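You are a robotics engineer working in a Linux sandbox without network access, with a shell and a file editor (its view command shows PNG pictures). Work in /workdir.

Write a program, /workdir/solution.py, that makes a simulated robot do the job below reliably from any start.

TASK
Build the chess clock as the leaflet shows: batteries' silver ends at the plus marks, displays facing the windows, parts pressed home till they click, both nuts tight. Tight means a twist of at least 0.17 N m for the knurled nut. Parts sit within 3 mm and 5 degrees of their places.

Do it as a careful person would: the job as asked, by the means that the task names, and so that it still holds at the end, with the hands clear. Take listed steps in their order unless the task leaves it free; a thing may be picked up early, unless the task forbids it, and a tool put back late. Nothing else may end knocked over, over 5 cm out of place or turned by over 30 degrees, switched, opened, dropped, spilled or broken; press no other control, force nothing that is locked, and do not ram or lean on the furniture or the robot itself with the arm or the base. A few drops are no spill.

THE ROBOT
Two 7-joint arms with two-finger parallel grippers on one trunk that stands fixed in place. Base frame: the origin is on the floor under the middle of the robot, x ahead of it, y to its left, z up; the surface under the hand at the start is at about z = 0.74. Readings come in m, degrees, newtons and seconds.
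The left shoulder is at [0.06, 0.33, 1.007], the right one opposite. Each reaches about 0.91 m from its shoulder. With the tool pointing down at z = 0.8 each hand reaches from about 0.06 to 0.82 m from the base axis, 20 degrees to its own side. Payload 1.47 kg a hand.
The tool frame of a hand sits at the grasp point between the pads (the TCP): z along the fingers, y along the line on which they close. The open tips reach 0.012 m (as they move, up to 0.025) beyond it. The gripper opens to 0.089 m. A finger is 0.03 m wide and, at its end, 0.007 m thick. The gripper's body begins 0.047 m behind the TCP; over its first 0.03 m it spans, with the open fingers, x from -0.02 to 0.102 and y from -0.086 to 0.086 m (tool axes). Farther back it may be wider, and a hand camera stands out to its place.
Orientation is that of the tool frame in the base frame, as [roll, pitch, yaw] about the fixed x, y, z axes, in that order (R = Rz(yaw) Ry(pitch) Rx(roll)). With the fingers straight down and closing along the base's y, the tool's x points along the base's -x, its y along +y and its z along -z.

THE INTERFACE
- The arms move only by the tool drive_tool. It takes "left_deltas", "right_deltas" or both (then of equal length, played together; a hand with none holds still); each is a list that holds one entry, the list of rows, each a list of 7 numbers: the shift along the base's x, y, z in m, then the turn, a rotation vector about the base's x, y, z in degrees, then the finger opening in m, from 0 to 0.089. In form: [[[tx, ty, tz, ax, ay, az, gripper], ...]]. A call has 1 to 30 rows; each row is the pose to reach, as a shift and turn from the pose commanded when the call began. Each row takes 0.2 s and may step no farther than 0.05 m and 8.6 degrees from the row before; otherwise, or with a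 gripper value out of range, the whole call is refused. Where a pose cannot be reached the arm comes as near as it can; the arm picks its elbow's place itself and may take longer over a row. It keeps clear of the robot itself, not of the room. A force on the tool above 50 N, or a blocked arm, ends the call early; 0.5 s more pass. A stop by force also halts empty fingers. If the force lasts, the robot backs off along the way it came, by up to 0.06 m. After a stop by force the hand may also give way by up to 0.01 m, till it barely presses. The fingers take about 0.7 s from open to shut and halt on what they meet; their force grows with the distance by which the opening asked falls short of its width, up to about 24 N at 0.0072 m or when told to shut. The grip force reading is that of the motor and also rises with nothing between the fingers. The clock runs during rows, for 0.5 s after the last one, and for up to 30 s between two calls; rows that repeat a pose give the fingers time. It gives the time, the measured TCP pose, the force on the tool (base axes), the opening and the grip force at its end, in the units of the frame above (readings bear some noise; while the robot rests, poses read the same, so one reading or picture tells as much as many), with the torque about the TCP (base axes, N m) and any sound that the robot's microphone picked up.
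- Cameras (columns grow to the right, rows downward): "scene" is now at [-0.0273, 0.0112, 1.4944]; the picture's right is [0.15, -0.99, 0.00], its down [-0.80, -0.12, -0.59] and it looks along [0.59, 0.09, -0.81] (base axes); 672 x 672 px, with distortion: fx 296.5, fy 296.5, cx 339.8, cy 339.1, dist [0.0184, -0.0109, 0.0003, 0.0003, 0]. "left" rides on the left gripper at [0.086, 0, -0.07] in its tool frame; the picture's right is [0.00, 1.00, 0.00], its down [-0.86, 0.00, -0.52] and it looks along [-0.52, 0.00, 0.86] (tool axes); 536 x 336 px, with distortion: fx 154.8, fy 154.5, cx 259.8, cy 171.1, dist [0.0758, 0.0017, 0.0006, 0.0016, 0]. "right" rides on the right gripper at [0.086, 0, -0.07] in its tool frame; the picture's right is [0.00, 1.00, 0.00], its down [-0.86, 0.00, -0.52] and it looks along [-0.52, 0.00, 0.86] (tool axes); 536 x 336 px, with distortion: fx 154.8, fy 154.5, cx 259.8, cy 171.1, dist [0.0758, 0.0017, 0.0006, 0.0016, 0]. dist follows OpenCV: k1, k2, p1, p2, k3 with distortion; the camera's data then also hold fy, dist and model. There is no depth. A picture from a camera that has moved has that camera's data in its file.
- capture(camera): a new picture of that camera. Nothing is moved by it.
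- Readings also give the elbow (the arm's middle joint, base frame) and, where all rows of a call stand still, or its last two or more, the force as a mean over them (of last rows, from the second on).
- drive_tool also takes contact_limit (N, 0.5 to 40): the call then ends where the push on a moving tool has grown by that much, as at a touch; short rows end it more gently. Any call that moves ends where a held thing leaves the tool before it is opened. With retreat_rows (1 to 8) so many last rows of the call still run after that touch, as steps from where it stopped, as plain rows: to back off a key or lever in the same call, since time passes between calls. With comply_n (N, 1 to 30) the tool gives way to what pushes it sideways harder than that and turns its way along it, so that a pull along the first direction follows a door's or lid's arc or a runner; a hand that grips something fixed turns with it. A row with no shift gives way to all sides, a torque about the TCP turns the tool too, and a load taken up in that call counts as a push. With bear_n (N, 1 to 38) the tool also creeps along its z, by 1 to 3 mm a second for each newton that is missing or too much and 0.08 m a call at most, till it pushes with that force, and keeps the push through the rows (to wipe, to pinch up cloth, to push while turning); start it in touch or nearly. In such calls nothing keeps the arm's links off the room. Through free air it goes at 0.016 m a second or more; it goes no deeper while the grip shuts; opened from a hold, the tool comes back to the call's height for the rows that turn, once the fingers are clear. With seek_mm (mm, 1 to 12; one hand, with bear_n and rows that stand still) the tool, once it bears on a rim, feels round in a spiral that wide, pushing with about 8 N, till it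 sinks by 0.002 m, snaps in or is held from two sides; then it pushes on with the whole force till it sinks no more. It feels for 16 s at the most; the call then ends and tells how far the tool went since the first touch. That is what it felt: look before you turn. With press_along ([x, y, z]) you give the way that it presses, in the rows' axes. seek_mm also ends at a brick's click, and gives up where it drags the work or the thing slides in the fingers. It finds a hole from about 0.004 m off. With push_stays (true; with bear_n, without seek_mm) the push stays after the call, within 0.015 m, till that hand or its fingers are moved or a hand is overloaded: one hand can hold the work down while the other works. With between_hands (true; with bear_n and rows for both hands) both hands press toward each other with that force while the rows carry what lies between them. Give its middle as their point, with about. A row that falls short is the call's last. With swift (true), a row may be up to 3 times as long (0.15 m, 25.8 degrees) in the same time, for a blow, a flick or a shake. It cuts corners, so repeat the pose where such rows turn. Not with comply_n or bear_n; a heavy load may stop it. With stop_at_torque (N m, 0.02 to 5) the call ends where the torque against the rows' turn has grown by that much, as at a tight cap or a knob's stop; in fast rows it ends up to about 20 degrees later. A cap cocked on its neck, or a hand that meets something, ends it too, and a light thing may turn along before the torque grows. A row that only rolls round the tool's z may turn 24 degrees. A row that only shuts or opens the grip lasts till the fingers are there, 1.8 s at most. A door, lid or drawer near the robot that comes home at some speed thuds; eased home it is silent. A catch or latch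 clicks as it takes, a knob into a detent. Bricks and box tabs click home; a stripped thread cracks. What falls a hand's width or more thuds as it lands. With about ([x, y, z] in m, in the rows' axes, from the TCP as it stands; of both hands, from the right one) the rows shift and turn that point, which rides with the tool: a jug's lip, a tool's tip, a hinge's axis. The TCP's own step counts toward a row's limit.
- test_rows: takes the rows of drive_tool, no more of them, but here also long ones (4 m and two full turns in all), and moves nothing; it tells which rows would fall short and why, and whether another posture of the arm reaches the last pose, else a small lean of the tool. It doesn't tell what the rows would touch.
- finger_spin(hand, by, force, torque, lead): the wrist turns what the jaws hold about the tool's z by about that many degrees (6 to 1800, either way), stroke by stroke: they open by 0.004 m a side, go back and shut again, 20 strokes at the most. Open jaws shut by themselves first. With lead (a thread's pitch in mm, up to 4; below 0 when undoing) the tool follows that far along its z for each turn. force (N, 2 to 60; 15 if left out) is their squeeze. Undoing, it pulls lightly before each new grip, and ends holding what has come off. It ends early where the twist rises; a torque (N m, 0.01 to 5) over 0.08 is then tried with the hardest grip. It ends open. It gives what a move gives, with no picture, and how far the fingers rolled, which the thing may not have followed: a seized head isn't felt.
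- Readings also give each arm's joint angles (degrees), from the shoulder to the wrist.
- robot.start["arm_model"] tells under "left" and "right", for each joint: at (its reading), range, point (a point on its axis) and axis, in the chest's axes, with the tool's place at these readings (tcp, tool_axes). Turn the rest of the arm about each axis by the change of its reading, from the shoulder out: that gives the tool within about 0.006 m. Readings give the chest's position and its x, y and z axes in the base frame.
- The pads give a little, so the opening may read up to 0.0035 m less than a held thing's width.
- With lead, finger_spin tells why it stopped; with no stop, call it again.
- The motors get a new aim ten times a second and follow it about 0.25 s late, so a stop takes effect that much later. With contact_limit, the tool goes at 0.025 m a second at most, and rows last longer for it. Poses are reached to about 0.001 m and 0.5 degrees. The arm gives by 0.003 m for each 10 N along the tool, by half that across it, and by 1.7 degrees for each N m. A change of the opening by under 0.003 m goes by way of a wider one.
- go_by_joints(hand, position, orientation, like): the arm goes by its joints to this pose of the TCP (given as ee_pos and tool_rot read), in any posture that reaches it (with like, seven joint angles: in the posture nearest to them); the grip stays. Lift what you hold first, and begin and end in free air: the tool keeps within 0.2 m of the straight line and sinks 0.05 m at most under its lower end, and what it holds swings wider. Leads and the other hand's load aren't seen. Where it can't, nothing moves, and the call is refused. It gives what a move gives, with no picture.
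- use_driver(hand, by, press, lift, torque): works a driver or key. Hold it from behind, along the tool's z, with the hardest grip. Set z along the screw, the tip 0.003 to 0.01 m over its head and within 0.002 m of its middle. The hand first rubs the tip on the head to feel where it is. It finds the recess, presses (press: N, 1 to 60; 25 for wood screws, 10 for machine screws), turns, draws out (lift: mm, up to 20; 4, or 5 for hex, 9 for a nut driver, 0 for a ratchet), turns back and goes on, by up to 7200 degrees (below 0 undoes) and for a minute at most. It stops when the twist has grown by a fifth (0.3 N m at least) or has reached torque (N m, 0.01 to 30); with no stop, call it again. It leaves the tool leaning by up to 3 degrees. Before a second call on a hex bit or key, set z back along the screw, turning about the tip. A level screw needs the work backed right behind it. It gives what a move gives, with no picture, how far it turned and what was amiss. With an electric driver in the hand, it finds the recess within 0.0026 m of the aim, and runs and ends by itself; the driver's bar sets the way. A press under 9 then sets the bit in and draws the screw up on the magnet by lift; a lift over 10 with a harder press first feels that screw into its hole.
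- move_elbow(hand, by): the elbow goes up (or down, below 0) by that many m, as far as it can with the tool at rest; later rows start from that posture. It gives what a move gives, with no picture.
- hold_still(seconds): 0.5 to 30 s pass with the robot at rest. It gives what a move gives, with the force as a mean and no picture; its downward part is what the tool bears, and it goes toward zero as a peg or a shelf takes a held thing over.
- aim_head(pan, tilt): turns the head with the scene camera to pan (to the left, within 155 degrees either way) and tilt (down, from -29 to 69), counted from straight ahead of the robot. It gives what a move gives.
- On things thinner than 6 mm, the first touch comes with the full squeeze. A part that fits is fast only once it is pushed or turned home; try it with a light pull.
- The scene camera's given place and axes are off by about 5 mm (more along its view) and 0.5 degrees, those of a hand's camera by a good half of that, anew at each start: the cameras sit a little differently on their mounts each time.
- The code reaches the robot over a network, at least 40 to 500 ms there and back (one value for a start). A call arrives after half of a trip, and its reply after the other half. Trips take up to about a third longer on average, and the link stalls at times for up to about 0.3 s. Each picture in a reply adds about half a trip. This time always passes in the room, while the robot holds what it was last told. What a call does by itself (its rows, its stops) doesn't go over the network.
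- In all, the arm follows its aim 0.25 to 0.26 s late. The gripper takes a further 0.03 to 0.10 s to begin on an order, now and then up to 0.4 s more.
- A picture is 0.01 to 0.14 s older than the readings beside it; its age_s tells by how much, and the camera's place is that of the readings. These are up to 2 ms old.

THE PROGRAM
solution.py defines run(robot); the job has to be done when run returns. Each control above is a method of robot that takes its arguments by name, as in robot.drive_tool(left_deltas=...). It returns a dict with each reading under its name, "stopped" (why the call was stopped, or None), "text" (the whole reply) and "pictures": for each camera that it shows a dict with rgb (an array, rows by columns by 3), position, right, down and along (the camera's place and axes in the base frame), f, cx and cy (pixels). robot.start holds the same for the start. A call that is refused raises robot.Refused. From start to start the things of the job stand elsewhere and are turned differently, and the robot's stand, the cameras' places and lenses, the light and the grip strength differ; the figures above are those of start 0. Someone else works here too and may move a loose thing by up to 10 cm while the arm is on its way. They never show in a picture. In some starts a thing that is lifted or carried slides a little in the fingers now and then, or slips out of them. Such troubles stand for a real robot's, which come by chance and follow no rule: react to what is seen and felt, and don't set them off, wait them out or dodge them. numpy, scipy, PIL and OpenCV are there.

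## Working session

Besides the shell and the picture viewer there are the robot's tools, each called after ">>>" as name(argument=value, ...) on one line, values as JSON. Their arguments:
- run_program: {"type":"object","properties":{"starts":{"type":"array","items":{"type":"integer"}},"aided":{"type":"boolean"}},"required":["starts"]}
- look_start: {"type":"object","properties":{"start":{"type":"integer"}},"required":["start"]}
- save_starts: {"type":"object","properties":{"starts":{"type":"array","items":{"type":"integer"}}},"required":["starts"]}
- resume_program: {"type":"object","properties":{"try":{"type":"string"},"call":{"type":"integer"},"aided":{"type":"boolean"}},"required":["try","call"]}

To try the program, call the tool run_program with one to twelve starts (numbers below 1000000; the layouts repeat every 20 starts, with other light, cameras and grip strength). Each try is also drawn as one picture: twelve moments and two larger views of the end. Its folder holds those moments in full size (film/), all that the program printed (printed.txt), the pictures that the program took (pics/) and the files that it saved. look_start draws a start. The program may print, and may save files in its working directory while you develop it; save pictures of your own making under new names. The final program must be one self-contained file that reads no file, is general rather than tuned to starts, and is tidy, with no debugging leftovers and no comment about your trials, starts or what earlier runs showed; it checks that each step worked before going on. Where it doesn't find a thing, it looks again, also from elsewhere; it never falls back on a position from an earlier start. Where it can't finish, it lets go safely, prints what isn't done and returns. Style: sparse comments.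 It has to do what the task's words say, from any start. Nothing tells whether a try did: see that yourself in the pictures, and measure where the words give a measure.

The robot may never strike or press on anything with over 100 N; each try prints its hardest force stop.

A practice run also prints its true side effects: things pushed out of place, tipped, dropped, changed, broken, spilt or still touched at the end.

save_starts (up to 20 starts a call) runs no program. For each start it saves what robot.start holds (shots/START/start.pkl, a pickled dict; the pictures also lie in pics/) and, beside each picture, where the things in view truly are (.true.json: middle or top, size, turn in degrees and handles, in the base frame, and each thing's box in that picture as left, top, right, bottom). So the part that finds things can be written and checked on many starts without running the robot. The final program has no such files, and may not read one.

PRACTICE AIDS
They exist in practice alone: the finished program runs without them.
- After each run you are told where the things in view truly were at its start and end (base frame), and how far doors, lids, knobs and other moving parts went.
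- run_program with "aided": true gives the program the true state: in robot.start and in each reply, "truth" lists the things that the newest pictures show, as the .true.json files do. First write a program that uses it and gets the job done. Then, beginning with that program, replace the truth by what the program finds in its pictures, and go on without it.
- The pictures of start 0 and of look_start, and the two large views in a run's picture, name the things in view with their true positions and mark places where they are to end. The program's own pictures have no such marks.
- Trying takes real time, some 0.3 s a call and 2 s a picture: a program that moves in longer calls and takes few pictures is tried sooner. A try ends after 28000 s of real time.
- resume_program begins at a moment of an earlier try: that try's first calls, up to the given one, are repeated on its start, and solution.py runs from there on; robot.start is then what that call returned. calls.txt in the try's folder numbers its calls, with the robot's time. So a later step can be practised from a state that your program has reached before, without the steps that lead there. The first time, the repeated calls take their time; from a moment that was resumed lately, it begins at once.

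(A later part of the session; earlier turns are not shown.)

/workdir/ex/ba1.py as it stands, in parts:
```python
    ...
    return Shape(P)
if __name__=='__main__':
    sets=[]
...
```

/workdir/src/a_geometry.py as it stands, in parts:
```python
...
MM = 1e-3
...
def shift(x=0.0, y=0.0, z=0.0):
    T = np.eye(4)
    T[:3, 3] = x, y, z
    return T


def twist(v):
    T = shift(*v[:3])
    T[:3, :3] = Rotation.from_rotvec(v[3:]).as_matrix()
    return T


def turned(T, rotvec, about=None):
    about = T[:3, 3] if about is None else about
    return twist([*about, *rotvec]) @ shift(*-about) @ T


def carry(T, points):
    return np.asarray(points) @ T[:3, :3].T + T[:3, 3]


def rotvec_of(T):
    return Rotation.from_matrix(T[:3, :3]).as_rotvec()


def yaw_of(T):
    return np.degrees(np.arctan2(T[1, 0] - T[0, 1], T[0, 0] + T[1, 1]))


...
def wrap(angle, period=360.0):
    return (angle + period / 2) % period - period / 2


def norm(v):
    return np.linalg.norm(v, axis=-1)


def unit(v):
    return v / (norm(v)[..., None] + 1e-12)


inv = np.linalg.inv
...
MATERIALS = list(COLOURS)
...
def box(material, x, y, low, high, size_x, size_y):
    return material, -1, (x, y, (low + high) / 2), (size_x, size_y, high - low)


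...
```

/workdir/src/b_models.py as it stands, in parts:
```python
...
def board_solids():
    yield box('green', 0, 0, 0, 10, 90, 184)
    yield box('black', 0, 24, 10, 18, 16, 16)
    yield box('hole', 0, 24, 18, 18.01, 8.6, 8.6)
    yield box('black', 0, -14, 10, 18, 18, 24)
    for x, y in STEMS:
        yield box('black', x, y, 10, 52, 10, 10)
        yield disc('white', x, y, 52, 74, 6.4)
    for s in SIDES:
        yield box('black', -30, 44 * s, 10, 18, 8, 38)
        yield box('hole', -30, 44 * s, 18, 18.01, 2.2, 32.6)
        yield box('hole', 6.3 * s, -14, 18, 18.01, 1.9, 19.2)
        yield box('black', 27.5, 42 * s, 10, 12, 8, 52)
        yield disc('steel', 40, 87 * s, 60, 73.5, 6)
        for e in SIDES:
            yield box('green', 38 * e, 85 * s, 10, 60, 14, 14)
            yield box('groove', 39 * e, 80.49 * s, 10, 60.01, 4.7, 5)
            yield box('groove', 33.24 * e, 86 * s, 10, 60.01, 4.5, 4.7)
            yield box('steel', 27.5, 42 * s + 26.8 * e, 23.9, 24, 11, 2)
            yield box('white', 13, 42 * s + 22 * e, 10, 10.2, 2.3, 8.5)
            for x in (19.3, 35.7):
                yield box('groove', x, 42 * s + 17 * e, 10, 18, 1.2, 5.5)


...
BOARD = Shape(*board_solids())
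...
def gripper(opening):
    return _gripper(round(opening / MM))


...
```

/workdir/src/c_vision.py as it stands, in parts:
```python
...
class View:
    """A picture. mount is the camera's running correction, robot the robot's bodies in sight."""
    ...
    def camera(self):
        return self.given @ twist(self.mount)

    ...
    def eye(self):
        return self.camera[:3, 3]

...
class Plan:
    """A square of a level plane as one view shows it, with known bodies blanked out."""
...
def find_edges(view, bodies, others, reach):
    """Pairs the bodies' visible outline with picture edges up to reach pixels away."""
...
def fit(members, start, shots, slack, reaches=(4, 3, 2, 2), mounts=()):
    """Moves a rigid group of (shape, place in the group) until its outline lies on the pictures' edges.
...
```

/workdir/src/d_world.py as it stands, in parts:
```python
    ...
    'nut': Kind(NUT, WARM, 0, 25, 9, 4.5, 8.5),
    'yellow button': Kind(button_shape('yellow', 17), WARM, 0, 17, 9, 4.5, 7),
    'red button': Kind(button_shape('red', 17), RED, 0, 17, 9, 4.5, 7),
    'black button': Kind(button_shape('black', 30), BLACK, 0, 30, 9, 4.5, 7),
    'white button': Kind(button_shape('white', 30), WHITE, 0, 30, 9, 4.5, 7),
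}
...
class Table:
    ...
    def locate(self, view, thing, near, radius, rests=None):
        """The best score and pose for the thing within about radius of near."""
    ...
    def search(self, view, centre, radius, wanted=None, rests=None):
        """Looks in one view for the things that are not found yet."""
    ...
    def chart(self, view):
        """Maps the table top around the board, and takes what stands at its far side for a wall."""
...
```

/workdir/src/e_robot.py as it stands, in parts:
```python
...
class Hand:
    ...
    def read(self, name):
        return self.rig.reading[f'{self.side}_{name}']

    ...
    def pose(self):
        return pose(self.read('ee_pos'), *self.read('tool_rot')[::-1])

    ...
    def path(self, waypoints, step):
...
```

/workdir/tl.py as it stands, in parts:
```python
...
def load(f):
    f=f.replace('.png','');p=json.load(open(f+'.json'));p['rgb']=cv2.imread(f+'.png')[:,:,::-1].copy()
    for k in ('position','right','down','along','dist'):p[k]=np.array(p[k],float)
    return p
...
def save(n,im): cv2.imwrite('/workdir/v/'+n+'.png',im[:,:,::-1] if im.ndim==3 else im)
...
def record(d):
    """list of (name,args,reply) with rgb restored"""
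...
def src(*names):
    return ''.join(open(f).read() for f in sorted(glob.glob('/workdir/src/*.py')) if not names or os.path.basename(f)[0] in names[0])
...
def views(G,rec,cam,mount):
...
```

View /workdir/v/a.png

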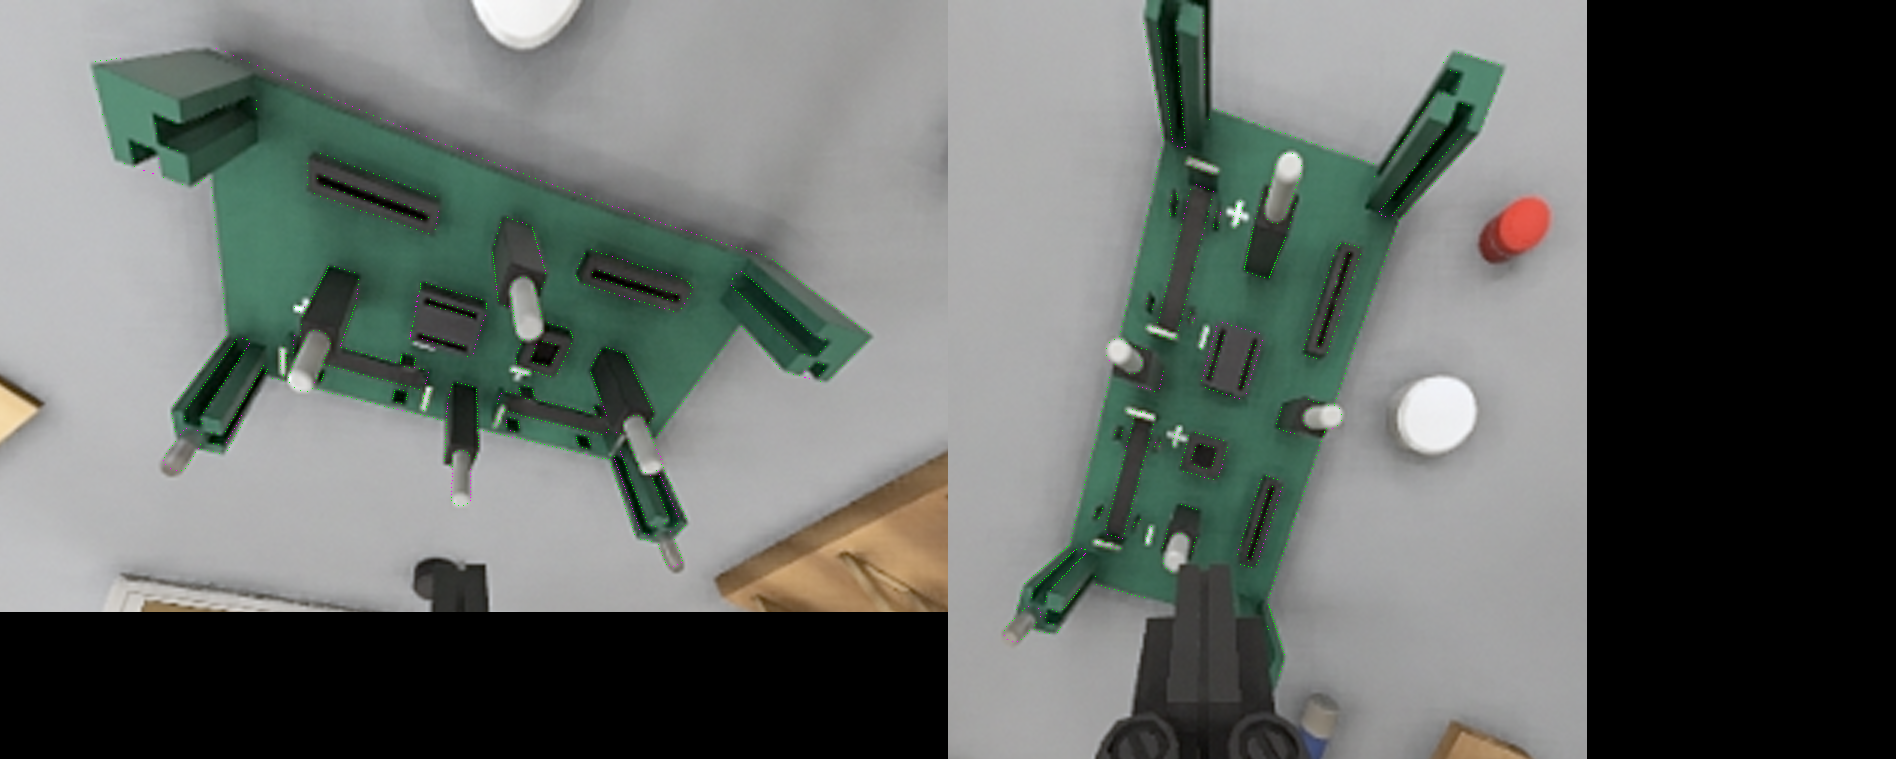

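```bash
cd /workdir && (python3 ex/t_cal.py 5 7 8 9 12 | grep -v "^ \|found" > /tmp/o1 &  OMP_NUM_THREADS=1 python3 ex/t_cal.py 13 15 16 18 19 | grep -v "^ \|found" > /tmp/o2; wait; cat /tmp/o1 /tmp/o2)
```

```text
5 left [635.13 -99.99 739.94] 0.02 0.86 [ 1.09 -0.08 -1.77] [ 0.14 -0.13  0.34] [0.07 0.07 0.28] 4.5
5 right [634.95 -99.43 739.51] 0.25 0.87 [-0.28  0.54 -3.98] [ 0.34  0.12 -0.34] [0.04 0.09 0.16] 7.2
7 left [585.18 -49.55 740.45] -0.43 0.87 [2.62 0.65 2.32] [-0.14 -0.07  0.26] [0.04 0.04 0.18] 6.6
7 right [584.81 -49.5  738.92] 0.18 0.88 [-0.83  0.71  0.  ] [-0.33  0.06 -0.1 ] [0.05 0.06 0.16] 6.0
8 left [534.87 -50.49 739.65] -0.43 0.81 [ 0.23 -2.68 -5.11] [-0.26 -0.    0.3 ] [0.04 0.05 0.2 ] 6.1
8 right [535.21 -50.74 739.32] -0.02 0.9 [ 1.67 -1.49  0.41] [ 0.06 -0.13  0.  ] [0.03 0.04 0.12] 7.4
9 left [635.    50.61 739.83] 0.03 0.87 [ 3.21  0.02 -0.92] [-0.06 -0.04  0.16] [0.04 0.04 0.18] 6.3
9 right [634.44  50.7  739.32] 0.13 0.9 [4.91 2.33 0.78] [ 0.26  0.15 -0.35] [0.08 0.06 0.21] 4.4
12 left [634.64  -0.25 740.22] 0.04 0.89 [-0.38  5.3  -3.58] [-0.3   0.05  0.17] [0.03 0.05 0.17] 6.2
12 right [634.29  -0.76 739.37] -0.01 0.89 [ 1.1  -0.81  3.65] [0.02 0.25 0.18] [0.04 0.04 0.14] 6.1
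13 left [635.02  49.88 740.33] -0.26 0.88 [0.23 0.38 9.9 ] [ 0.43 -0.14  0.02] [0.06 0.04 0.16] 7.2
13 right [635.85  50.02 739.08] -0.35 0.88 [-2.3   1.97  1.92] [-0.11  0.12  0.36] [0.06 0.06 0.22] 4.7
15 left [485.02 -50.48 740.27] 0.19 0.89 [ 3.25 -0.74 -2.89] [-0.12  0.03  0.25] [0.03 0.03 0.12] 7.9
15 right [485.59 -51.05 739.52] 0.06 0.87 [-0.93 -1.83  1.67] [-0.05  0.21 -0.12] [0.03 0.04 0.12] 7.7
16 left [585.46  50.09 739.87] 0.16 0.86 [-0.39  0.92  4.3 ] [ 0.14 -0.01 -0.13] [0.04 0.09 0.17] 6.0
16 right [585.3   50.69 739.2 ] 0.02 0.92 [-1.02  1.69 -1.8 ] [ 0.02  0.23 -0.22] [0.06 0.1  0.21] 4.3
18 left [ 534.51 -100.02  740.51] -0.11 0.89 [ 0.53 -1.46 -4.97] [-0.11  0.    0.17] [0.03 0.04 0.17] 6.2
18 right [ 534.51 -100.83  739.44] -0.03 0.89 [ 2.12  3.37 -0.97] [0.13 0.14 0.17] [0.02 0.04 0.12] 7.6
19 left [635.52 -50.14 739.95] 0.15 0.85 [0.43 5.71 5.52] [-0.27  0.07 -0.05] [0.06 0.07 0.28] 4.6
19 right [635.2 -49.5 739.5] 0.03 0.9 [-0.63  0.    6.77] [-0.    0.17 -0.08] [0.04 0.06 0.14] 6.2
```

```bash
cd /workdir && cat > ex/t_cal2.py <<'E'
import sys,time;sys.path[:0]=['/workdir']
import tl,glob
from scipy.optimize import least_squares
exec(tl.src('abcd'));G=globals();np.set_printoptions(precision=2,suppress=True,linewidth=200)
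NOM=shift(.086,0,-.07);NOM[:3,:3]=np.array([[0,1,0],[-.8556,0,-.5176],[-.5176,0,.8556]]).T
def ana(name,vs,near):
    T=Table();P=[];V=[]
    for v in vs:
        sc,B=T.locate(v,T.board,near,.02)
        if sc<.6 or abs(yaw_of(B))>20: continue
        f=fit([(BOARD,np.eye(4))],B,[(v,np.eye(4),[])],np.array([.01,.01,.01,3,3,10]),(5,4,3,2,2,2))
        if f.support>.75 and f.count>700:P.append(inv(v.given)@f.pose@shift(z=.03));V.append(v.given@inv(NOM))
    print(name,len(P))
    def res(x,mode):
        B=pose(x[:3],x[3],*(x[13:15] if 'T' in mode else (0,0)));r=[]
        for p,v in zip(P,V):
            if 'E' in mode:v=turned(v,np.radians(x[10:13]))
            D=inv(B)@v@NOM@twist([*x[4:7]*MM,*np.radians(x[7:10])])@p
            r.append([*D[:3,3]/MM,*np.degrees(rotvec_of(D))*[1,1,2]])
        return np.r_[np.ravel(r),x[4:]*1e-3,(x[2]-.77)*100]
    for mode in('','E','T','ET'):
        s=least_squares(res,np.r_[near[:2],.77,np.zeros(12)],args=(mode,));r=s.fun[:6*len(P)].reshape(-1,6)
        print(' ',mode.ljust(2),np.sqrt((r**2).mean(0)),s.x[:3]*1e3,s.x[3:])
fs=sorted(glob.glob('keep/004/*.png'))[3:]
for h in('left','right'):
    ana('004'+h,[View(tl.load(f),np.zeros(6),[]) for f in fs if h in f],np.array([.485,-.05]))
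fs=sorted(glob.glob('keep/005a/*.png'))[3:]
ana('005a',[View(tl.load(f),np.zeros(6),[]) for f in fs[:8]],np.array([.535,.05]))
for s,b in((7,(.585,-.05)),(15,(.485,-.05)),(8,(.535,-.05))):
    rec=tl.record(f'keep/009/009_start{s}')
    for h in('left','right'):ana(f'{s}{h}',tl.views(G,rec,h,np.zeros(6)),np.array(b))
E
python3 ex/t_cal2.py 2>&1 | grep -v Warn
```

```text
  print(' ',mode.ljust(2),np.sqrt((r**2).mean(0)),s.x[:3]*1e3,s.x[3:])
  ret = um.true_divide(
004left 17
     [0.14 0.12 0.24 0.14 0.09 0.1 ] [485.48 -50.16 770.2 ] [ 0.02  3.25 -0.51 -2.58  0.07 -0.23 -0.24  0.    0.    0.    0.    0.  ]
  E  [0.14 0.13 0.23 0.11 0.08 0.1 ] [485.42 -50.24 770.2 ] [ 0.04 14.92  0.54 -1.95  0.09 -4.18  6.35 -0.06  0.04  7.71  0.    0.  ]
  T  [0.14 0.12 0.24 0.09 0.09 0.1 ] [485.48 -50.16 770.2 ] [ 0.02  3.24 -0.52 -2.58  0.07 -0.23 -0.24 -0.    0.   -0.   -0.03  0.1 ]
  ET [0.14 0.12 0.23 0.1  0.09 0.1 ] [485.4  -50.17 770.18] [ 0.04 17.38  0.92 -1.7   0.09 -5.03  7.73 -0.    0.05  9.32  0.02  0.1 ]
004right 0
     [nan nan nan nan nan nan] [485. -50. 770.] [0. 0. 0. 0. 0. 0. 0. 0. 0. 0. 0. 0.]
  E  [nan nan nan nan nan nan] [485. -50. 770.] [0. 0. 0. 0. 0. 0. 0. 0. 0. 0. 0. 0.]
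  T  [nan nan nan nan nan nan] [485. -50. 770.] [0. 0. 0. 0. 0. 0. 0. 0. 0. 0. 0. 0.]
  ET [nan nan nan nan nan nan] [485. -50. 770.] [0. 0. 0. 0. 0. 0. 0. 0. 0. 0. 0. 0.]
005a 8
     [0.11 0.09 0.13 0.1  0.07 0.05] [535.35  49.81 769.93] [-0.1   1.47  2.68  1.53 -0.03  0.32  0.3   0.    0.    0.    0.    0.  ]
  E  [0.1  0.09 0.15 0.08 0.05 0.05] [535.4   49.77 769.91] [-0.09 -9.04  3.06  1.8  -0.02  4.09 -5.93 -0.02 -0.03 -7.27  0.    0.  ]
  T  [0.11 0.09 0.13 0.06 0.04 0.05] [535.35  49.81 769.93] [-0.1   1.47  2.68  1.53 -0.03  0.32  0.3   0.   -0.   -0.    0.05  0.09]
  ET [0.11 0.09 0.11 0.05 0.05 0.05] [535.36  49.95 769.92] [-0.1  -1.7   2.69  1.53 -0.03  1.46 -1.6   0.1  -0.   -2.21  0.04  0.19]
7left 6
     [0.25 0.09 0.14 0.13 0.12 0.09] [585.22 -49.62 770.27] [-0.08  2.48  1.05  2.49  0.01  0.1  -0.03  0.    0.    0.    0.    0.  ]
  E  [0.25 0.09 0.13 0.07 0.12 0.07] [585.22 -49.88 770.32] [-0.1   2.65  0.85  2.47 -0.06  0.05 -0.04 -0.15 -0.01 -0.    0.    0.  ]
  T  [0.25 0.09 0.13 0.08 0.08 0.06] [585.21 -49.6  770.29] [-0.11  2.73  0.92  2.44 -0.04  0.02 -0.04  0.    0.    0.   -0.1   0.16]
  ET [0.26 0.09 0.09 0.07 0.07 0.08] [585.35 -49.76 770.33] [-0.1   2.59  0.78  2.44 -0.08  0.07 -0.05 -0.08 -0.08 -0.02 -0.14  0.08]
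7right 6
     [0.17 0.06 0.25 0.09 0.07 0.07] [584.7  -49.47 769.23] [ 0.05 -0.65  0.57 -0.29 -0.45 -0.02  0.01  0.    0.    0.    0.    0.  ]
  E  [0.17 0.05 0.26 0.05 0.06 0.07] [584.72 -49.61 769.21] [ 0.04 -0.62  0.58 -0.27 -0.44 -0.03 -0.06 -0.06 -0.   -0.07  0.    0.  ]
  T  [0.17 0.07 0.25 0.05 0.05 0.07] [584.69 -49.46 769.23] [ 0.04 -0.49  0.64 -0.28 -0.43 -0.07 -0.    0.   -0.    0.    0.03  0.11]
  ET [0.17 0.08 0.23 0.05 0.05 0.07] [584.62 -49.14 769.27] [ 0.04 -0.56  0.72 -0.31 -0.42 -0.04 -0.04  0.17  0.03 -0.05  0.05  0.28]
15left 6
     [0.11 0.09 0.09 0.04 0.08 0.07] [485.07 -50.48 770.23] [ 0.07  3.37 -0.41 -2.75 -0.01 -0.03  0.35  0.    0.    0.    0.    0.  ]
  E  [0.1  0.07 0.1  0.02 0.07 0.06] [484.96 -50.49 770.24] [ 0.01  3.34 -0.34 -2.76  0.01 -0.03  0.3   0.    0.06 -0.1   0.    0.  ]
  T  [0.11 0.09 0.09 0.04 0.07 0.07] [485.07 -50.48 770.23] [ 0.07  3.41 -0.37 -2.74  0.   -0.04  0.35  0.    0.    0.   -0.05  0.01]
  ET [0.1  0.06 0.1  0.02 0.07 0.06] [484.96 -50.45 770.24] [ 0.01  3.35 -0.36 -2.77  0.   -0.04  0.31  0.02  0.06 -0.1   0.    0.03]
15right 6
     [0.09 0.09 0.12 0.08 0.08 0.06] [485.58 -51.07 769.49] [ 0.11 -0.73 -2.05  1.68 -0.1   0.18 -0.2   0.    0.    0.    0.    0.  ]
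  E  [0.06 0.07 0.12 0.08 0.07 0.07] [485.6  -51.18 769.48] [ 0.09 -0.82 -2.02  1.7  -0.09  0.2  -0.28 -0.06 -0.01 -0.11  0.    0.  ]
  T  [0.09 0.08 0.11 0.06 0.05 0.07] [485.58 -51.06 769.48] [ 0.1  -0.66 -2.07  1.68 -0.11  0.15 -0.19  0.   -0.   -0.    0.07  0.05]
  ET [0.07 0.07 0.1  0.07 0.05 0.07] [485.51 -51.23 769.46] [ 0.1  -0.83 -2.04  1.68 -0.1   0.21 -0.3  -0.09  0.04 -0.11  0.11 -0.03]
8left 6
     [0.29 0.15 0.1  0.14 0.13 0.14] [534.87 -50.63 769.26] [-0.05 -0.33 -3.13 -4.93 -0.32  0.25  0.02  0.    0.    0.    0.    0.  ]
  E  [0.3  0.11 0.08 0.07 0.11 0.14] [534.95 -50.91 769.31] [-0.05 -0.07 -3.4  -4.93 -0.4   0.16  0.12 -0.17 -0.03  0.14  0.    0.  ]
  T  [0.29 0.14 0.07 0.07 0.11 0.13] [534.85 -50.61 769.26] [-0.07 -0.13 -3.35 -4.97 -0.39  0.19  0.01  0.   -0.   -0.    0.07  0.19]
  ET [0.3  0.11 0.06 0.07 0.1  0.13] [534.88 -50.71 769.27] [-0.05  0.   -3.37 -4.95 -0.39  0.14  0.12 -0.06  0.01  0.14  0.07  0.13]
8right 7
     [0.21 0.06 0.07 0.06 0.14 0.06] [535.21 -50.7  769.14] [ 0.07  1.5  -1.76  0.51  0.01 -0.07 -0.04  0.    0.    0.    0.    0.  ]
  E  [0.21 0.04 0.08 0.02 0.1  0.07] [535.29 -50.78 769.14] [ 0.07  1.68 -1.82  0.5  -0.01 -0.13  0.01 -0.05 -0.05  0.07  0.    0.  ]
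  T  [0.21 0.06 0.06 0.03 0.07 0.07] [535.21 -50.7  769.14] [ 0.07  1.58 -1.78  0.5   0.01 -0.1  -0.05 -0.   -0.   -0.    0.12  0.05]
  ET [0.21 0.05 0.06 0.02 0.07 0.07] [535.19 -50.76 769.13] [ 0.07  1.63 -1.76  0.51  0.01 -0.11  0.   -0.04  0.01  0.06  0.13  0.01]
```

```bash
cd /workdir && cat > ex/t_dims.py <<'E'
import sys,time;sys.path[:0]=['/workdir']
import tl,glob,pickle,os
exec(tl.src('abcd'));G=globals();np.set_printoptions(precision=2,suppress=True,linewidth=200)
I=np.eye(4);data=[]
def cal(vs,near):
    T=Table();m=vs[0].mount;P=[];V=[]
    for v in vs:
        sc,B=T.locate(v,T.board,near,.02)
        if sc<.6 or abs(yaw_of(B))>20: continue
        f=fit([(BOARD,I)],B,[(v,I,[])],np.array([.01,.01,.01,.5,.5,10]),(5,4,3,2))
        if f.support>.75 and f.count>700:P.append(f.pose);V.append(v)
    A=np.vstack([np.hstack([np.eye(3),-v.camera[:3,:3]]) for v in V]+[np.eye(6)[3:]*.01,np.eye(6)[2:3]]);x=np.linalg.lstsq(A,np.concatenate([p[:3,3] for p in P]+[np.zeros(3),[.74]]),rcond=None)[0]
    m[:3]=x[3:]
    f=fit([(BOARD,I)],pose([*x[:2],.74],yaw_of(P[0])),[(v,I,[]) for v in V],np.array([.01,.01,.0003,0,0,10]),(4,3,2,2,2,2),[m])
    print(len(V),f.pose[:3,3]*1e3,round(yaw_of(f.pose),2),round(f.support,3),m[:3]*1e3,np.degrees(m[3:]))
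    for v in V:
        p,g,o,w=find_edges(v,[(BOARD,f.pose)],[],2);data.append((carry(inv(f.pose),p),g@f.pose[:3,:3],o,w))
m=np.zeros(6);cal([View(tl.load(f),m,[(gripper(.089),I)]) for f in sorted(glob.glob('keep/004/*.png'))[3:] if 'left' in f],np.array([.485,-.05]))
m=np.zeros(6);cal([View(tl.load(f),m,[]) for f in sorted(glob.glob('keep/005a/*.png'))[3:11]],np.array([.535,.05]))
for s,b in((7,(.585,-.05)),(15,(.485,-.05)),(8,(.535,-.05))):
    rec=tl.record(f'keep/009/009_start{s}')
    for h in('left','right'):cal(tl.views(G,rec,h,np.zeros(6)),np.array(b))
p,g,o,w=(np.concatenate(x) for x in zip(*data));w=w/(1+(o/.5)**2)
print('rms',np.sqrt((w*o*o).sum()/w.sum()))
S=BOARD;q=np.abs(p[:,None]-S.centre)-S.half
for i in range(len(S.axis)):
    on=(q[:,i]<1e-7).all(1);face=np.abs(q[:,i])<1e-7;sg=np.sign(p-S.centre[i])
    if S.axis[i]<0:
        on&=face.sum(1)>=2;J=np.hstack([g*face*(sg<0),g*face*(sg>0)])[on]*MM
    else:
        r=(p-S.centre[i])[:,:2];on&=np.abs(norm(r)-S.half[i,0])<1e-7
        J=np.c_[g[:,:2],g[:,2]*face[:,2]*(sg[:,2]<0),(unit(r)*g[:,:2]).sum(1),0*o,g[:,2]*face[:,2]*(sg[:,2]>0)][on]*MM
    d=np.linalg.solve(J.T@(J*w[on,None])+np.eye(6)*1,J.T@(w*o)[on])
    print(MATERIALS[S.material[i]].ljust(6),S.axis[i],S.centre[i]*1e3,on.sum(),d[[0,3,1,4,2,5]])
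E
python3 ex/t_dims.py 2>&1 | grep -v Warn
```

```text
17 [485.45 -50.15 740.01] -0.06 0.83 [ 3.18 -0.7  -2.32] [ 0.06 -0.24 -0.17]
8 [535.34  49.85 739.99] -0.02 0.899 [1.55 2.74 1.53] [-0.02  0.32  0.23]
6 [585.23 -49.59 740.25] -0.07 0.863 [2.33 0.55 2.54] [-0.12  0.12 -0.04]
6 [584.74 -49.4  739.43] -0.01 0.867 [-0.54  0.58 -0.26] [-0.42 -0.08  0.04]
6 [485.04 -50.46 740.23] 0.08 0.88 [ 3.22 -0.73 -2.84] [-0.11  0.01  0.37]
6 [485.58 -51.05 739.63] 0.16 0.861 [-0.96 -1.8   1.64] [-0.04  0.24 -0.21]
6 [534.89 -50.43 739.98] -0.04 0.81 [-0.16 -2.44 -5.27] [-0.24  0.21 -0.03]
7 [535.22 -50.73 739.52] 0.01 0.895 [ 1.62 -1.44  0.39] [ 0.07 -0.12 -0.01]
rms 0.30602645002314605
green  -1 [0. 0. 5.] 11860 [ 0.01 -0.07  0.06  0.06  2.49 -0.48]
black  -1 [ 0. 24. 14.] 2277 [ 0.03  0.02  0.09  0.03  0.35 -0.33]
hole   -1 [ 0.   24.   18.01] 1958 [ 0.04 -0.05  0.1  -0.07  0.04  0.04]
black  -1 [  0. -14.  14.] 2393 [ 0.17 -0.02  0.21 -0.11 -0.33 -0.9 ]
black  -1 [30.  0. 31.] 2214 [-0.08  0.18 -0.11  0.1   0.18  0.1 ]
white  2 [30.  0. 63.] 1465 [ 0.02  0.05 -0.05  0.    0.21  0.14]
black  -1 [-30.   0.  31.] 2300 [-0.1   0.06 -0.08  0.13  0.14  0.21]
white  2 [-30.   0.  63.] 1399 [ 0.04  0.05 -0.09  0.    0.19  0.05]
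black  -1 [ 0. 52. 31.] 2350 [ 0.04  0.08 -0.06  0.13  0.22  0.31]
white  2 [ 0. 52. 63.] 1493 [ 0.03  0.08 -0.02  0.    0.34  0.11]
black  -1 [  0. -52.  31.] 2549 [-0.06  0.05 -0.1   0.12  0.24  0.2 ]
white  2 [  0. -52.  63.] 1566 [-0.01  0.1  -0.09  0.    0.25  0.18]
black  -1 [-30.  44.  14.] 2938 [ 0.02 -0.01  0.14  0.04  0.33 -0.51]
hole   -1 [-30.    44.    18.01] 3338 [-0.01  0.01  0.07  0.01  0.23  0.22]
hole   -1 [  6.3  -14.    18.01] 1653 [-0.02  0.1   0.    0.    0.13  0.12]
black  -1 [27.5 42.  11. ] 3460 [-0.02  0.02  0.36  0.07  0.29 -0.23]
steel  2 [40.   87.   66.75] 948 [-0.04 -0.05 -0.01  0.   -0.94  0.65]
green  -1 [38. 85. 35.] 2421 [ 0.2  -0.17  0.27 -0.16 -0.35  0.23]
groove -1 [39.   80.49 35.  ] 2385 [ 0.05 -0.03  0.02 -0.05 -0.16  0.23]
groove -1 [33.24 86.   35.  ] 1474 [-0.07 -0.05 -0.07  0.03 -0.18  0.24]
steel  -1 [27.5  68.8  23.95] 891 [-0.01  0.06 -0.08  0.18  0.07  0.01]
white  -1 [13.  64.  10.1] 754 [-0.12  0.15 -0.02  0.03  0.18  0.03]
groove -1 [19.3 59.  14. ] 305 [ 0.02  0.06  0.15 -0.14  0.35 -0.35]
groove -1 [35.7 59.  14. ] 447 [-0.04  0.01  0.19 -0.08  0.54  0.05]
green  -1 [-38.  85.  35.] 2779 [ 0.1  -0.19  0.26 -0.06 -0.19  0.14]
groove -1 [-39.    80.49  35.  ] 2681 [-0.02 -0.07  0.05 -0.02  0.14  0.14]
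groove -1 [-33.24  86.    35.  ] 1295 [ 0.01 -0.11  0.11  0.06 -0.46  0.13]
steel  -1 [27.5  15.2  23.95] 1077 [-0.02  0.07 -0.16  0.25  0.02 -0.05]
white  -1 [13.  20.  10.1] 993 [-0.03  0.11 -0.09  0.05  0.18  0.06]
groove -1 [19.3 25.  14. ] 414 [ 0.01 -0.06 -0.04 -0.05  0.39 -0.36]
groove -1 [35.7 25.  14. ] 468 [ 0.07 -0.07  0.15 -0.04  0.38  0.07]
black  -1 [-30. -44.  14.] 2924 [ 0.01  0.05 -0.01  0.07  0.49 -0.52]
hole   -1 [-30.   -44.    18.01] 3353 [-0.02  0.02 -0.04 -0.06  0.32  0.32]
hole   -1 [ -6.3  -14.    18.01] 1534 [-0.1   0.01  0.    0.    0.19  0.18]
black  -1 [ 27.5 -42.   11. ] 3359 [-0.03  0.04 -0.24 -0.39  0.23 -0.25]
steel  2 [ 40.   -87.    66.75] 986 [-0.02 -0.08 -0.02  0.   -0.91  0.3 ]
green  -1 [ 38. -85.  35.] 2548 [ 0.27 -0.2   0.1  -0.29 -0.57  0.15]
groove -1 [ 39.   -80.49  35.  ] 2600 [ 0.09 -0.07  0.04 -0.05 -0.35  0.19]
groove -1 [ 33.24 -86.    35.  ] 1460 [-0.02 -0.03 -0.01 -0.07  0.12  0.2 ]
steel  -1 [ 27.5  -15.2   23.95] 1088 [-0.02  0.05 -0.26  0.12  0.03 -0.05]
white  -1 [ 13.  -20.   10.1] 878 [-0.1   0.15 -0.07  0.09  0.19  0.04]
groove -1 [ 19.3 -25.   14. ] 433 [-0.01 -0.02  0.07 -0.08  0.49 -0.39]
groove -1 [ 35.7 -25.   14. ] 471 [-0.03 -0.02  0.12 -0.09  0.65 -0.02]
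green  -1 [-38. -85.  35.] 2613 [ 0.18 -0.23  0.14 -0.26 -0.23  0.23]
groove -1 [-39.   -80.49  35.  ] 2690 [ 0.04 -0.07 -0.   -0.01  0.01  0.19]
groove -1 [-33.24 -86.    35.  ] 1211 [-0.02 -0.14 -0.2  -0.23  0.21 -0.02]
steel  -1 [ 27.5  -68.8   23.95] 938 [-0.06  0.07 -0.18  0.07  0.08 -0.  ]
white  -1 [ 13.  -64.   10.1] 768 [-0.08  0.1  -0.16 -0.09  0.1  -0.03]
groove -1 [ 19.3 -59.   14. ] 307 [-0.06  0.12  0.14 -0.18  0.53 -0.24]
groove -1 [ 35.7 -59.   14. ] 426 [-0.09 -0.03  0.12 -0.19  0.6   0.01]
```

```bash
cd /workdir && python3 - <<'E'
s=open('src/b_models.py').read()
s=s.replace("box('green', 0, 0, 0, 10, 90, 184)","box('green', 0, 0, 4, 10, 89.7, 183.7)").replace("10, 60, 14, 14)","10, 60, 13.7, 13.7)").replace("60, 73.5, 6)","60, 74, 6)")
open('src/b_models.py','w').write(s)
E
cat > ex/t_surv.py <<'E'
import sys,time;sys.path[:0]=['/workdir']
import tl,json,io,contextlib,glob
exec(tl.src('abcd'));G=globals();np.set_printoptions(precision=3,suppress=True,linewidth=200)
def truth(rec):
    T={}
    for n,a,o in rec:
        for t in o.get('truth',[]):T[(t['name'],tuple(t['centre']))]=t
    return list(T.values())
def judge(T,tr):
    bad=[]
    for t in T.things:
        if t.pose is None:
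            if t.carrier is None:bad.append('MISS '+t.name)
            continue
        nm={'white button':'large','black button':'large','red button':'small','yellow button':'small'}.get(t.name,t.name)
        c=[x for x in tr if nm in x['name']]
        if c:
            x=min(c,key=lambda x:norm(t.middle-x['centre']));e=norm(t.middle-x['centre']);a=abs(wrap(yaw_of(t.pose)-x['yaw'],t.kind.symmetry or 1e-3))
            if e>.015 or a>8:bad.append(f'OFF {t.name} {e:.3f} {a:.0f}')
    return bad
if __name__=='__main__':
  for s in map(int,sys.argv[1:]):
    rec=tl.record(f'keep/009/009_start{s}');T=Table();v=tl.views(G,rec,'scene',np.zeros(6))[0];t0=time.time();o=io.StringIO()
    with contextlib.redirect_stdout(o):
        T.chart(v);T.search(v,[.55,0],.75,[t for t in T.things if t.shape.radius>.05]);print('--')
        for h in('left','right'):
            for v in tl.views(G,rec,h,np.zeros(6))[-4:]:T.search(v,v.eye,.24)
    print(s,round(time.time()-t0,1),judge(T,truth(rec)),' '.join(l[6:].split('[')[0].replace(' button','').replace(' 0.','.') or '--' for l in o.getvalue().splitlines()))
E
export OMP_NUM_THREADS=1; (python3 ex/t_surv.py 0 2 5 7 8 9 > /tmp/o1 2>&1 &  python3 ex/t_surv.py 12 13 15 16 18 19  > /tmp/o2 2>&1; wait; cat /tmp/o1 /tmp/o2)
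```

```text
0 7.7 ['OFF display 0.010 180', 'OFF display 0.010 180', 'OFF top panel 0.008 179', 'OFF buzzer 0.468 0', 'OFF white button 0.308 0', 'OFF nut 0.451 0', 'OFF nut 0.584 0', 'OFF yellow button 0.296 0'] top panel.94  rack.92  stand.83  board.75  -- black.92  buzzer.65  nut.57  nut.57  white.61  battery.94  red.87  battery.9  timer.71  yellow.91 
2 6.3 ['OFF top panel 0.012 179', 'OFF battery 0.016 175', 'OFF nut 0.560 0', 'OFF nut 0.726 0'] rack.92  top panel.9  stand.79  board.75  -- yellow.91  buzzer.88  battery.79  timer.74  nut.66  white.62  nut.54  black.94  battery.82  red.8 
5 7.2 ['OFF window panel 0.015 0', 'OFF display 0.016 180', 'OFF display 0.016 180', 'OFF top panel 0.021 179', 'OFF battery 0.017 175', 'OFF black button 0.500 0', 'OFF white button 0.289 0', 'OFF nut 0.528 0', 'OFF nut 0.440 0', 'OFF yellow button 0.319 0'] rack.95  top panel.94  stand.81  board.71  -- battery.82  buzzer.81  white.77  red.75  timer.69  nut.6  nut.51  battery.74  black.6  yellow.93 
7 8.0 ['OFF display 0.007 179', 'OFF display 0.007 179', 'OFF top panel 0.008 179', 'OFF battery 0.014 179', 'OFF battery 0.020 179', 'OFF nut 0.433 0', 'OFF yellow button 0.537 0'] rack.94  top panel.93  stand.83  board.73  -- black.97  buzzer.89  battery.87  battery.86  red.78  white.76  nut.63  yellow.54  nut.89  timer.82 
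8 9.3 ['OFF battery 0.016 178', 'OFF buzzer 0.637 0', 'OFF nut 0.607 0', 'OFF nut 0.503 0'] top panel.91  rack.9  stand.8  board.69  -- red.69  buzzer.62  nut.59  nut.58  yellow.88  battery.74  battery.85  black.97  timer.78  white.81 
9 7.4 ['OFF display 0.004 180', 'OFF display 0.004 180', 'OFF top panel 0.005 179', 'OFF nut 0.423 0', 'OFF nut 0.285 0', 'OFF yellow button 0.069 0'] rack.93  top panel.92  stand.88  board.75  -- black.97  yellow.92  buzzer.87  white.82  red.77  timer.7  battery.72  battery.83  nut.63  nut.63 
12 7.5 ['MISS battery', 'OFF buzzer 0.327 0', 'OFF white button 0.340 0', 'OFF nut 0.327 0', 'OFF yellow button 0.459 0'] top panel.93  rack.92  stand.8  board.75  -- black.87  timer.83  buzzer.73  red.62  white.61  yellow.52  battery.75  nut.55  nut.88 
13 6.6 ['OFF window panel 0.016 2', 'OFF long panel 0.018 2', 'OFF display 0.013 179', 'OFF display 0.013 179', 'OFF battery 0.013 178', 'MISS battery', 'OFF timer 0.002 16', 'OFF buzzer 0.110 0', 'OFF nut 0.016 0', 'OFF nut 0.420 0', 'OFF yellow button 0.364 0'] rack.94  top panel.92  stand.83  board.69  -- black.93  red.88  nut.88  buzzer.66  nut.53  battery.9  yellow.93  timer.56  white.91 
15 8.0 ['OFF display 0.003 179', 'OFF display 0.004 179', 'OFF top panel 0.008 178', 'OFF battery 0.015 179', 'OFF buzzer 0.492 0', 'OFF white button 0.468 0', 'OFF nut 0.423 0', 'OFF nut 0.708 0', 'OFF yellow button 0.279 0'] rack.95  top panel.93  stand.85  board.73  -- white.69  buzzer.63  nut.63  nut.6  battery.76  red.79  timer.78  battery.82  black.96  yellow.88 
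16 8.1 ['OFF window panel 0.027 0', 'OFF long panel 0.026 0', 'OFF short panel 0.026 0', 'OFF short panel 0.027 0', 'OFF display 0.022 0', 'OFF display 0.022 0', 'OFF top panel 0.016 2', 'OFF buzzer 0.445 0', 'OFF white button 0.447 0', 'OFF nut 0.203 0', 'OFF nut 0.477 0', 'OFF yellow button 0.110 0'] rack.94  top panel.94  stand.79  board.71  -- black.96  buzzer.78  timer.75  nut.61  white.65  nut.61  battery.83  battery.89  red.81  yellow.64 
18 9.1 ['MISS rack', 'OFF top panel 0.006 178', 'OFF battery 0.003 9', 'OFF black button 0.403 0', 'OFF buzzer 0.676 0', 'OFF white button 0.440 0', 'OFF nut 0.323 0', 'OFF yellow button 0.239 0'] top panel.94  stand.81  board.73  -- yellow.92  nut.91  buzzer.67  nut.58  battery.67  white.66  battery.82  red.54  black.5  timer.79 
19 7.2 ['OFF display 0.010 179', 'OFF display 0.009 179', 'OFF top panel 0.016 179', 'OFF battery 0.022 174', 'OFF white button 0.279 0', 'OFF nut 0.471 0', 'OFF nut 0.448 0', 'OFF yellow button 0.273 0'] top panel.95  rack.93  stand.82  board.7  -- black.97  buzzer.85  battery.82  red.75  white.75  nut.55  battery.74  nut.53  timer.76  yellow.93 
```

```bash
cd /workdir && cat > ex/t_plan.py <<'E'
import sys;sys.path[:0]=['/workdir']
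import tl
exec(tl.src('abcd'));G=globals()
PAL=np.array([(128,128,128),(0,0,0),(0,160,0),(0,0,255),(255,0,0),(230,160,40),(255,255,255),(90,0,90)],np.uint8)
ims=[]
for s in map(int,sys.argv[1:]):
    rec=tl.record(f'keep/009/009_start{s}');T=Table();v=tl.views(G,rec,'scene',np.zeros(6))[0];T.chart(v)
    im=np.clip(T.plan.rgb*150,0,255).astype(np.uint8);im[T.top==0]//=2
    row=[np.vstack([cv2.resize(x[80:321][::-1,::-1],None,fx=1,fy=1) for x in(im,PAL[T.plan.hue])])]
    vs=tl.views(G,rec,'left',np.zeros(6))[-4:]+tl.views(G,rec,'right',np.zeros(6))[-3::2]
    for v in vs:
        p=Plan(v,np.array([*v.eye[:2],.748]),.24,.002)
        row.append(np.vstack([np.clip(p.rgb*150,0,255).astype(np.uint8)[::-1,::-1],PAL[p.hue][::-1,::-1]]))
    ims.append(np.hstack(row))
tl.save('a',np.vstack(ims))
E
python3 ex/t_plan.py 18 12 5
```

```text
(no output)
```

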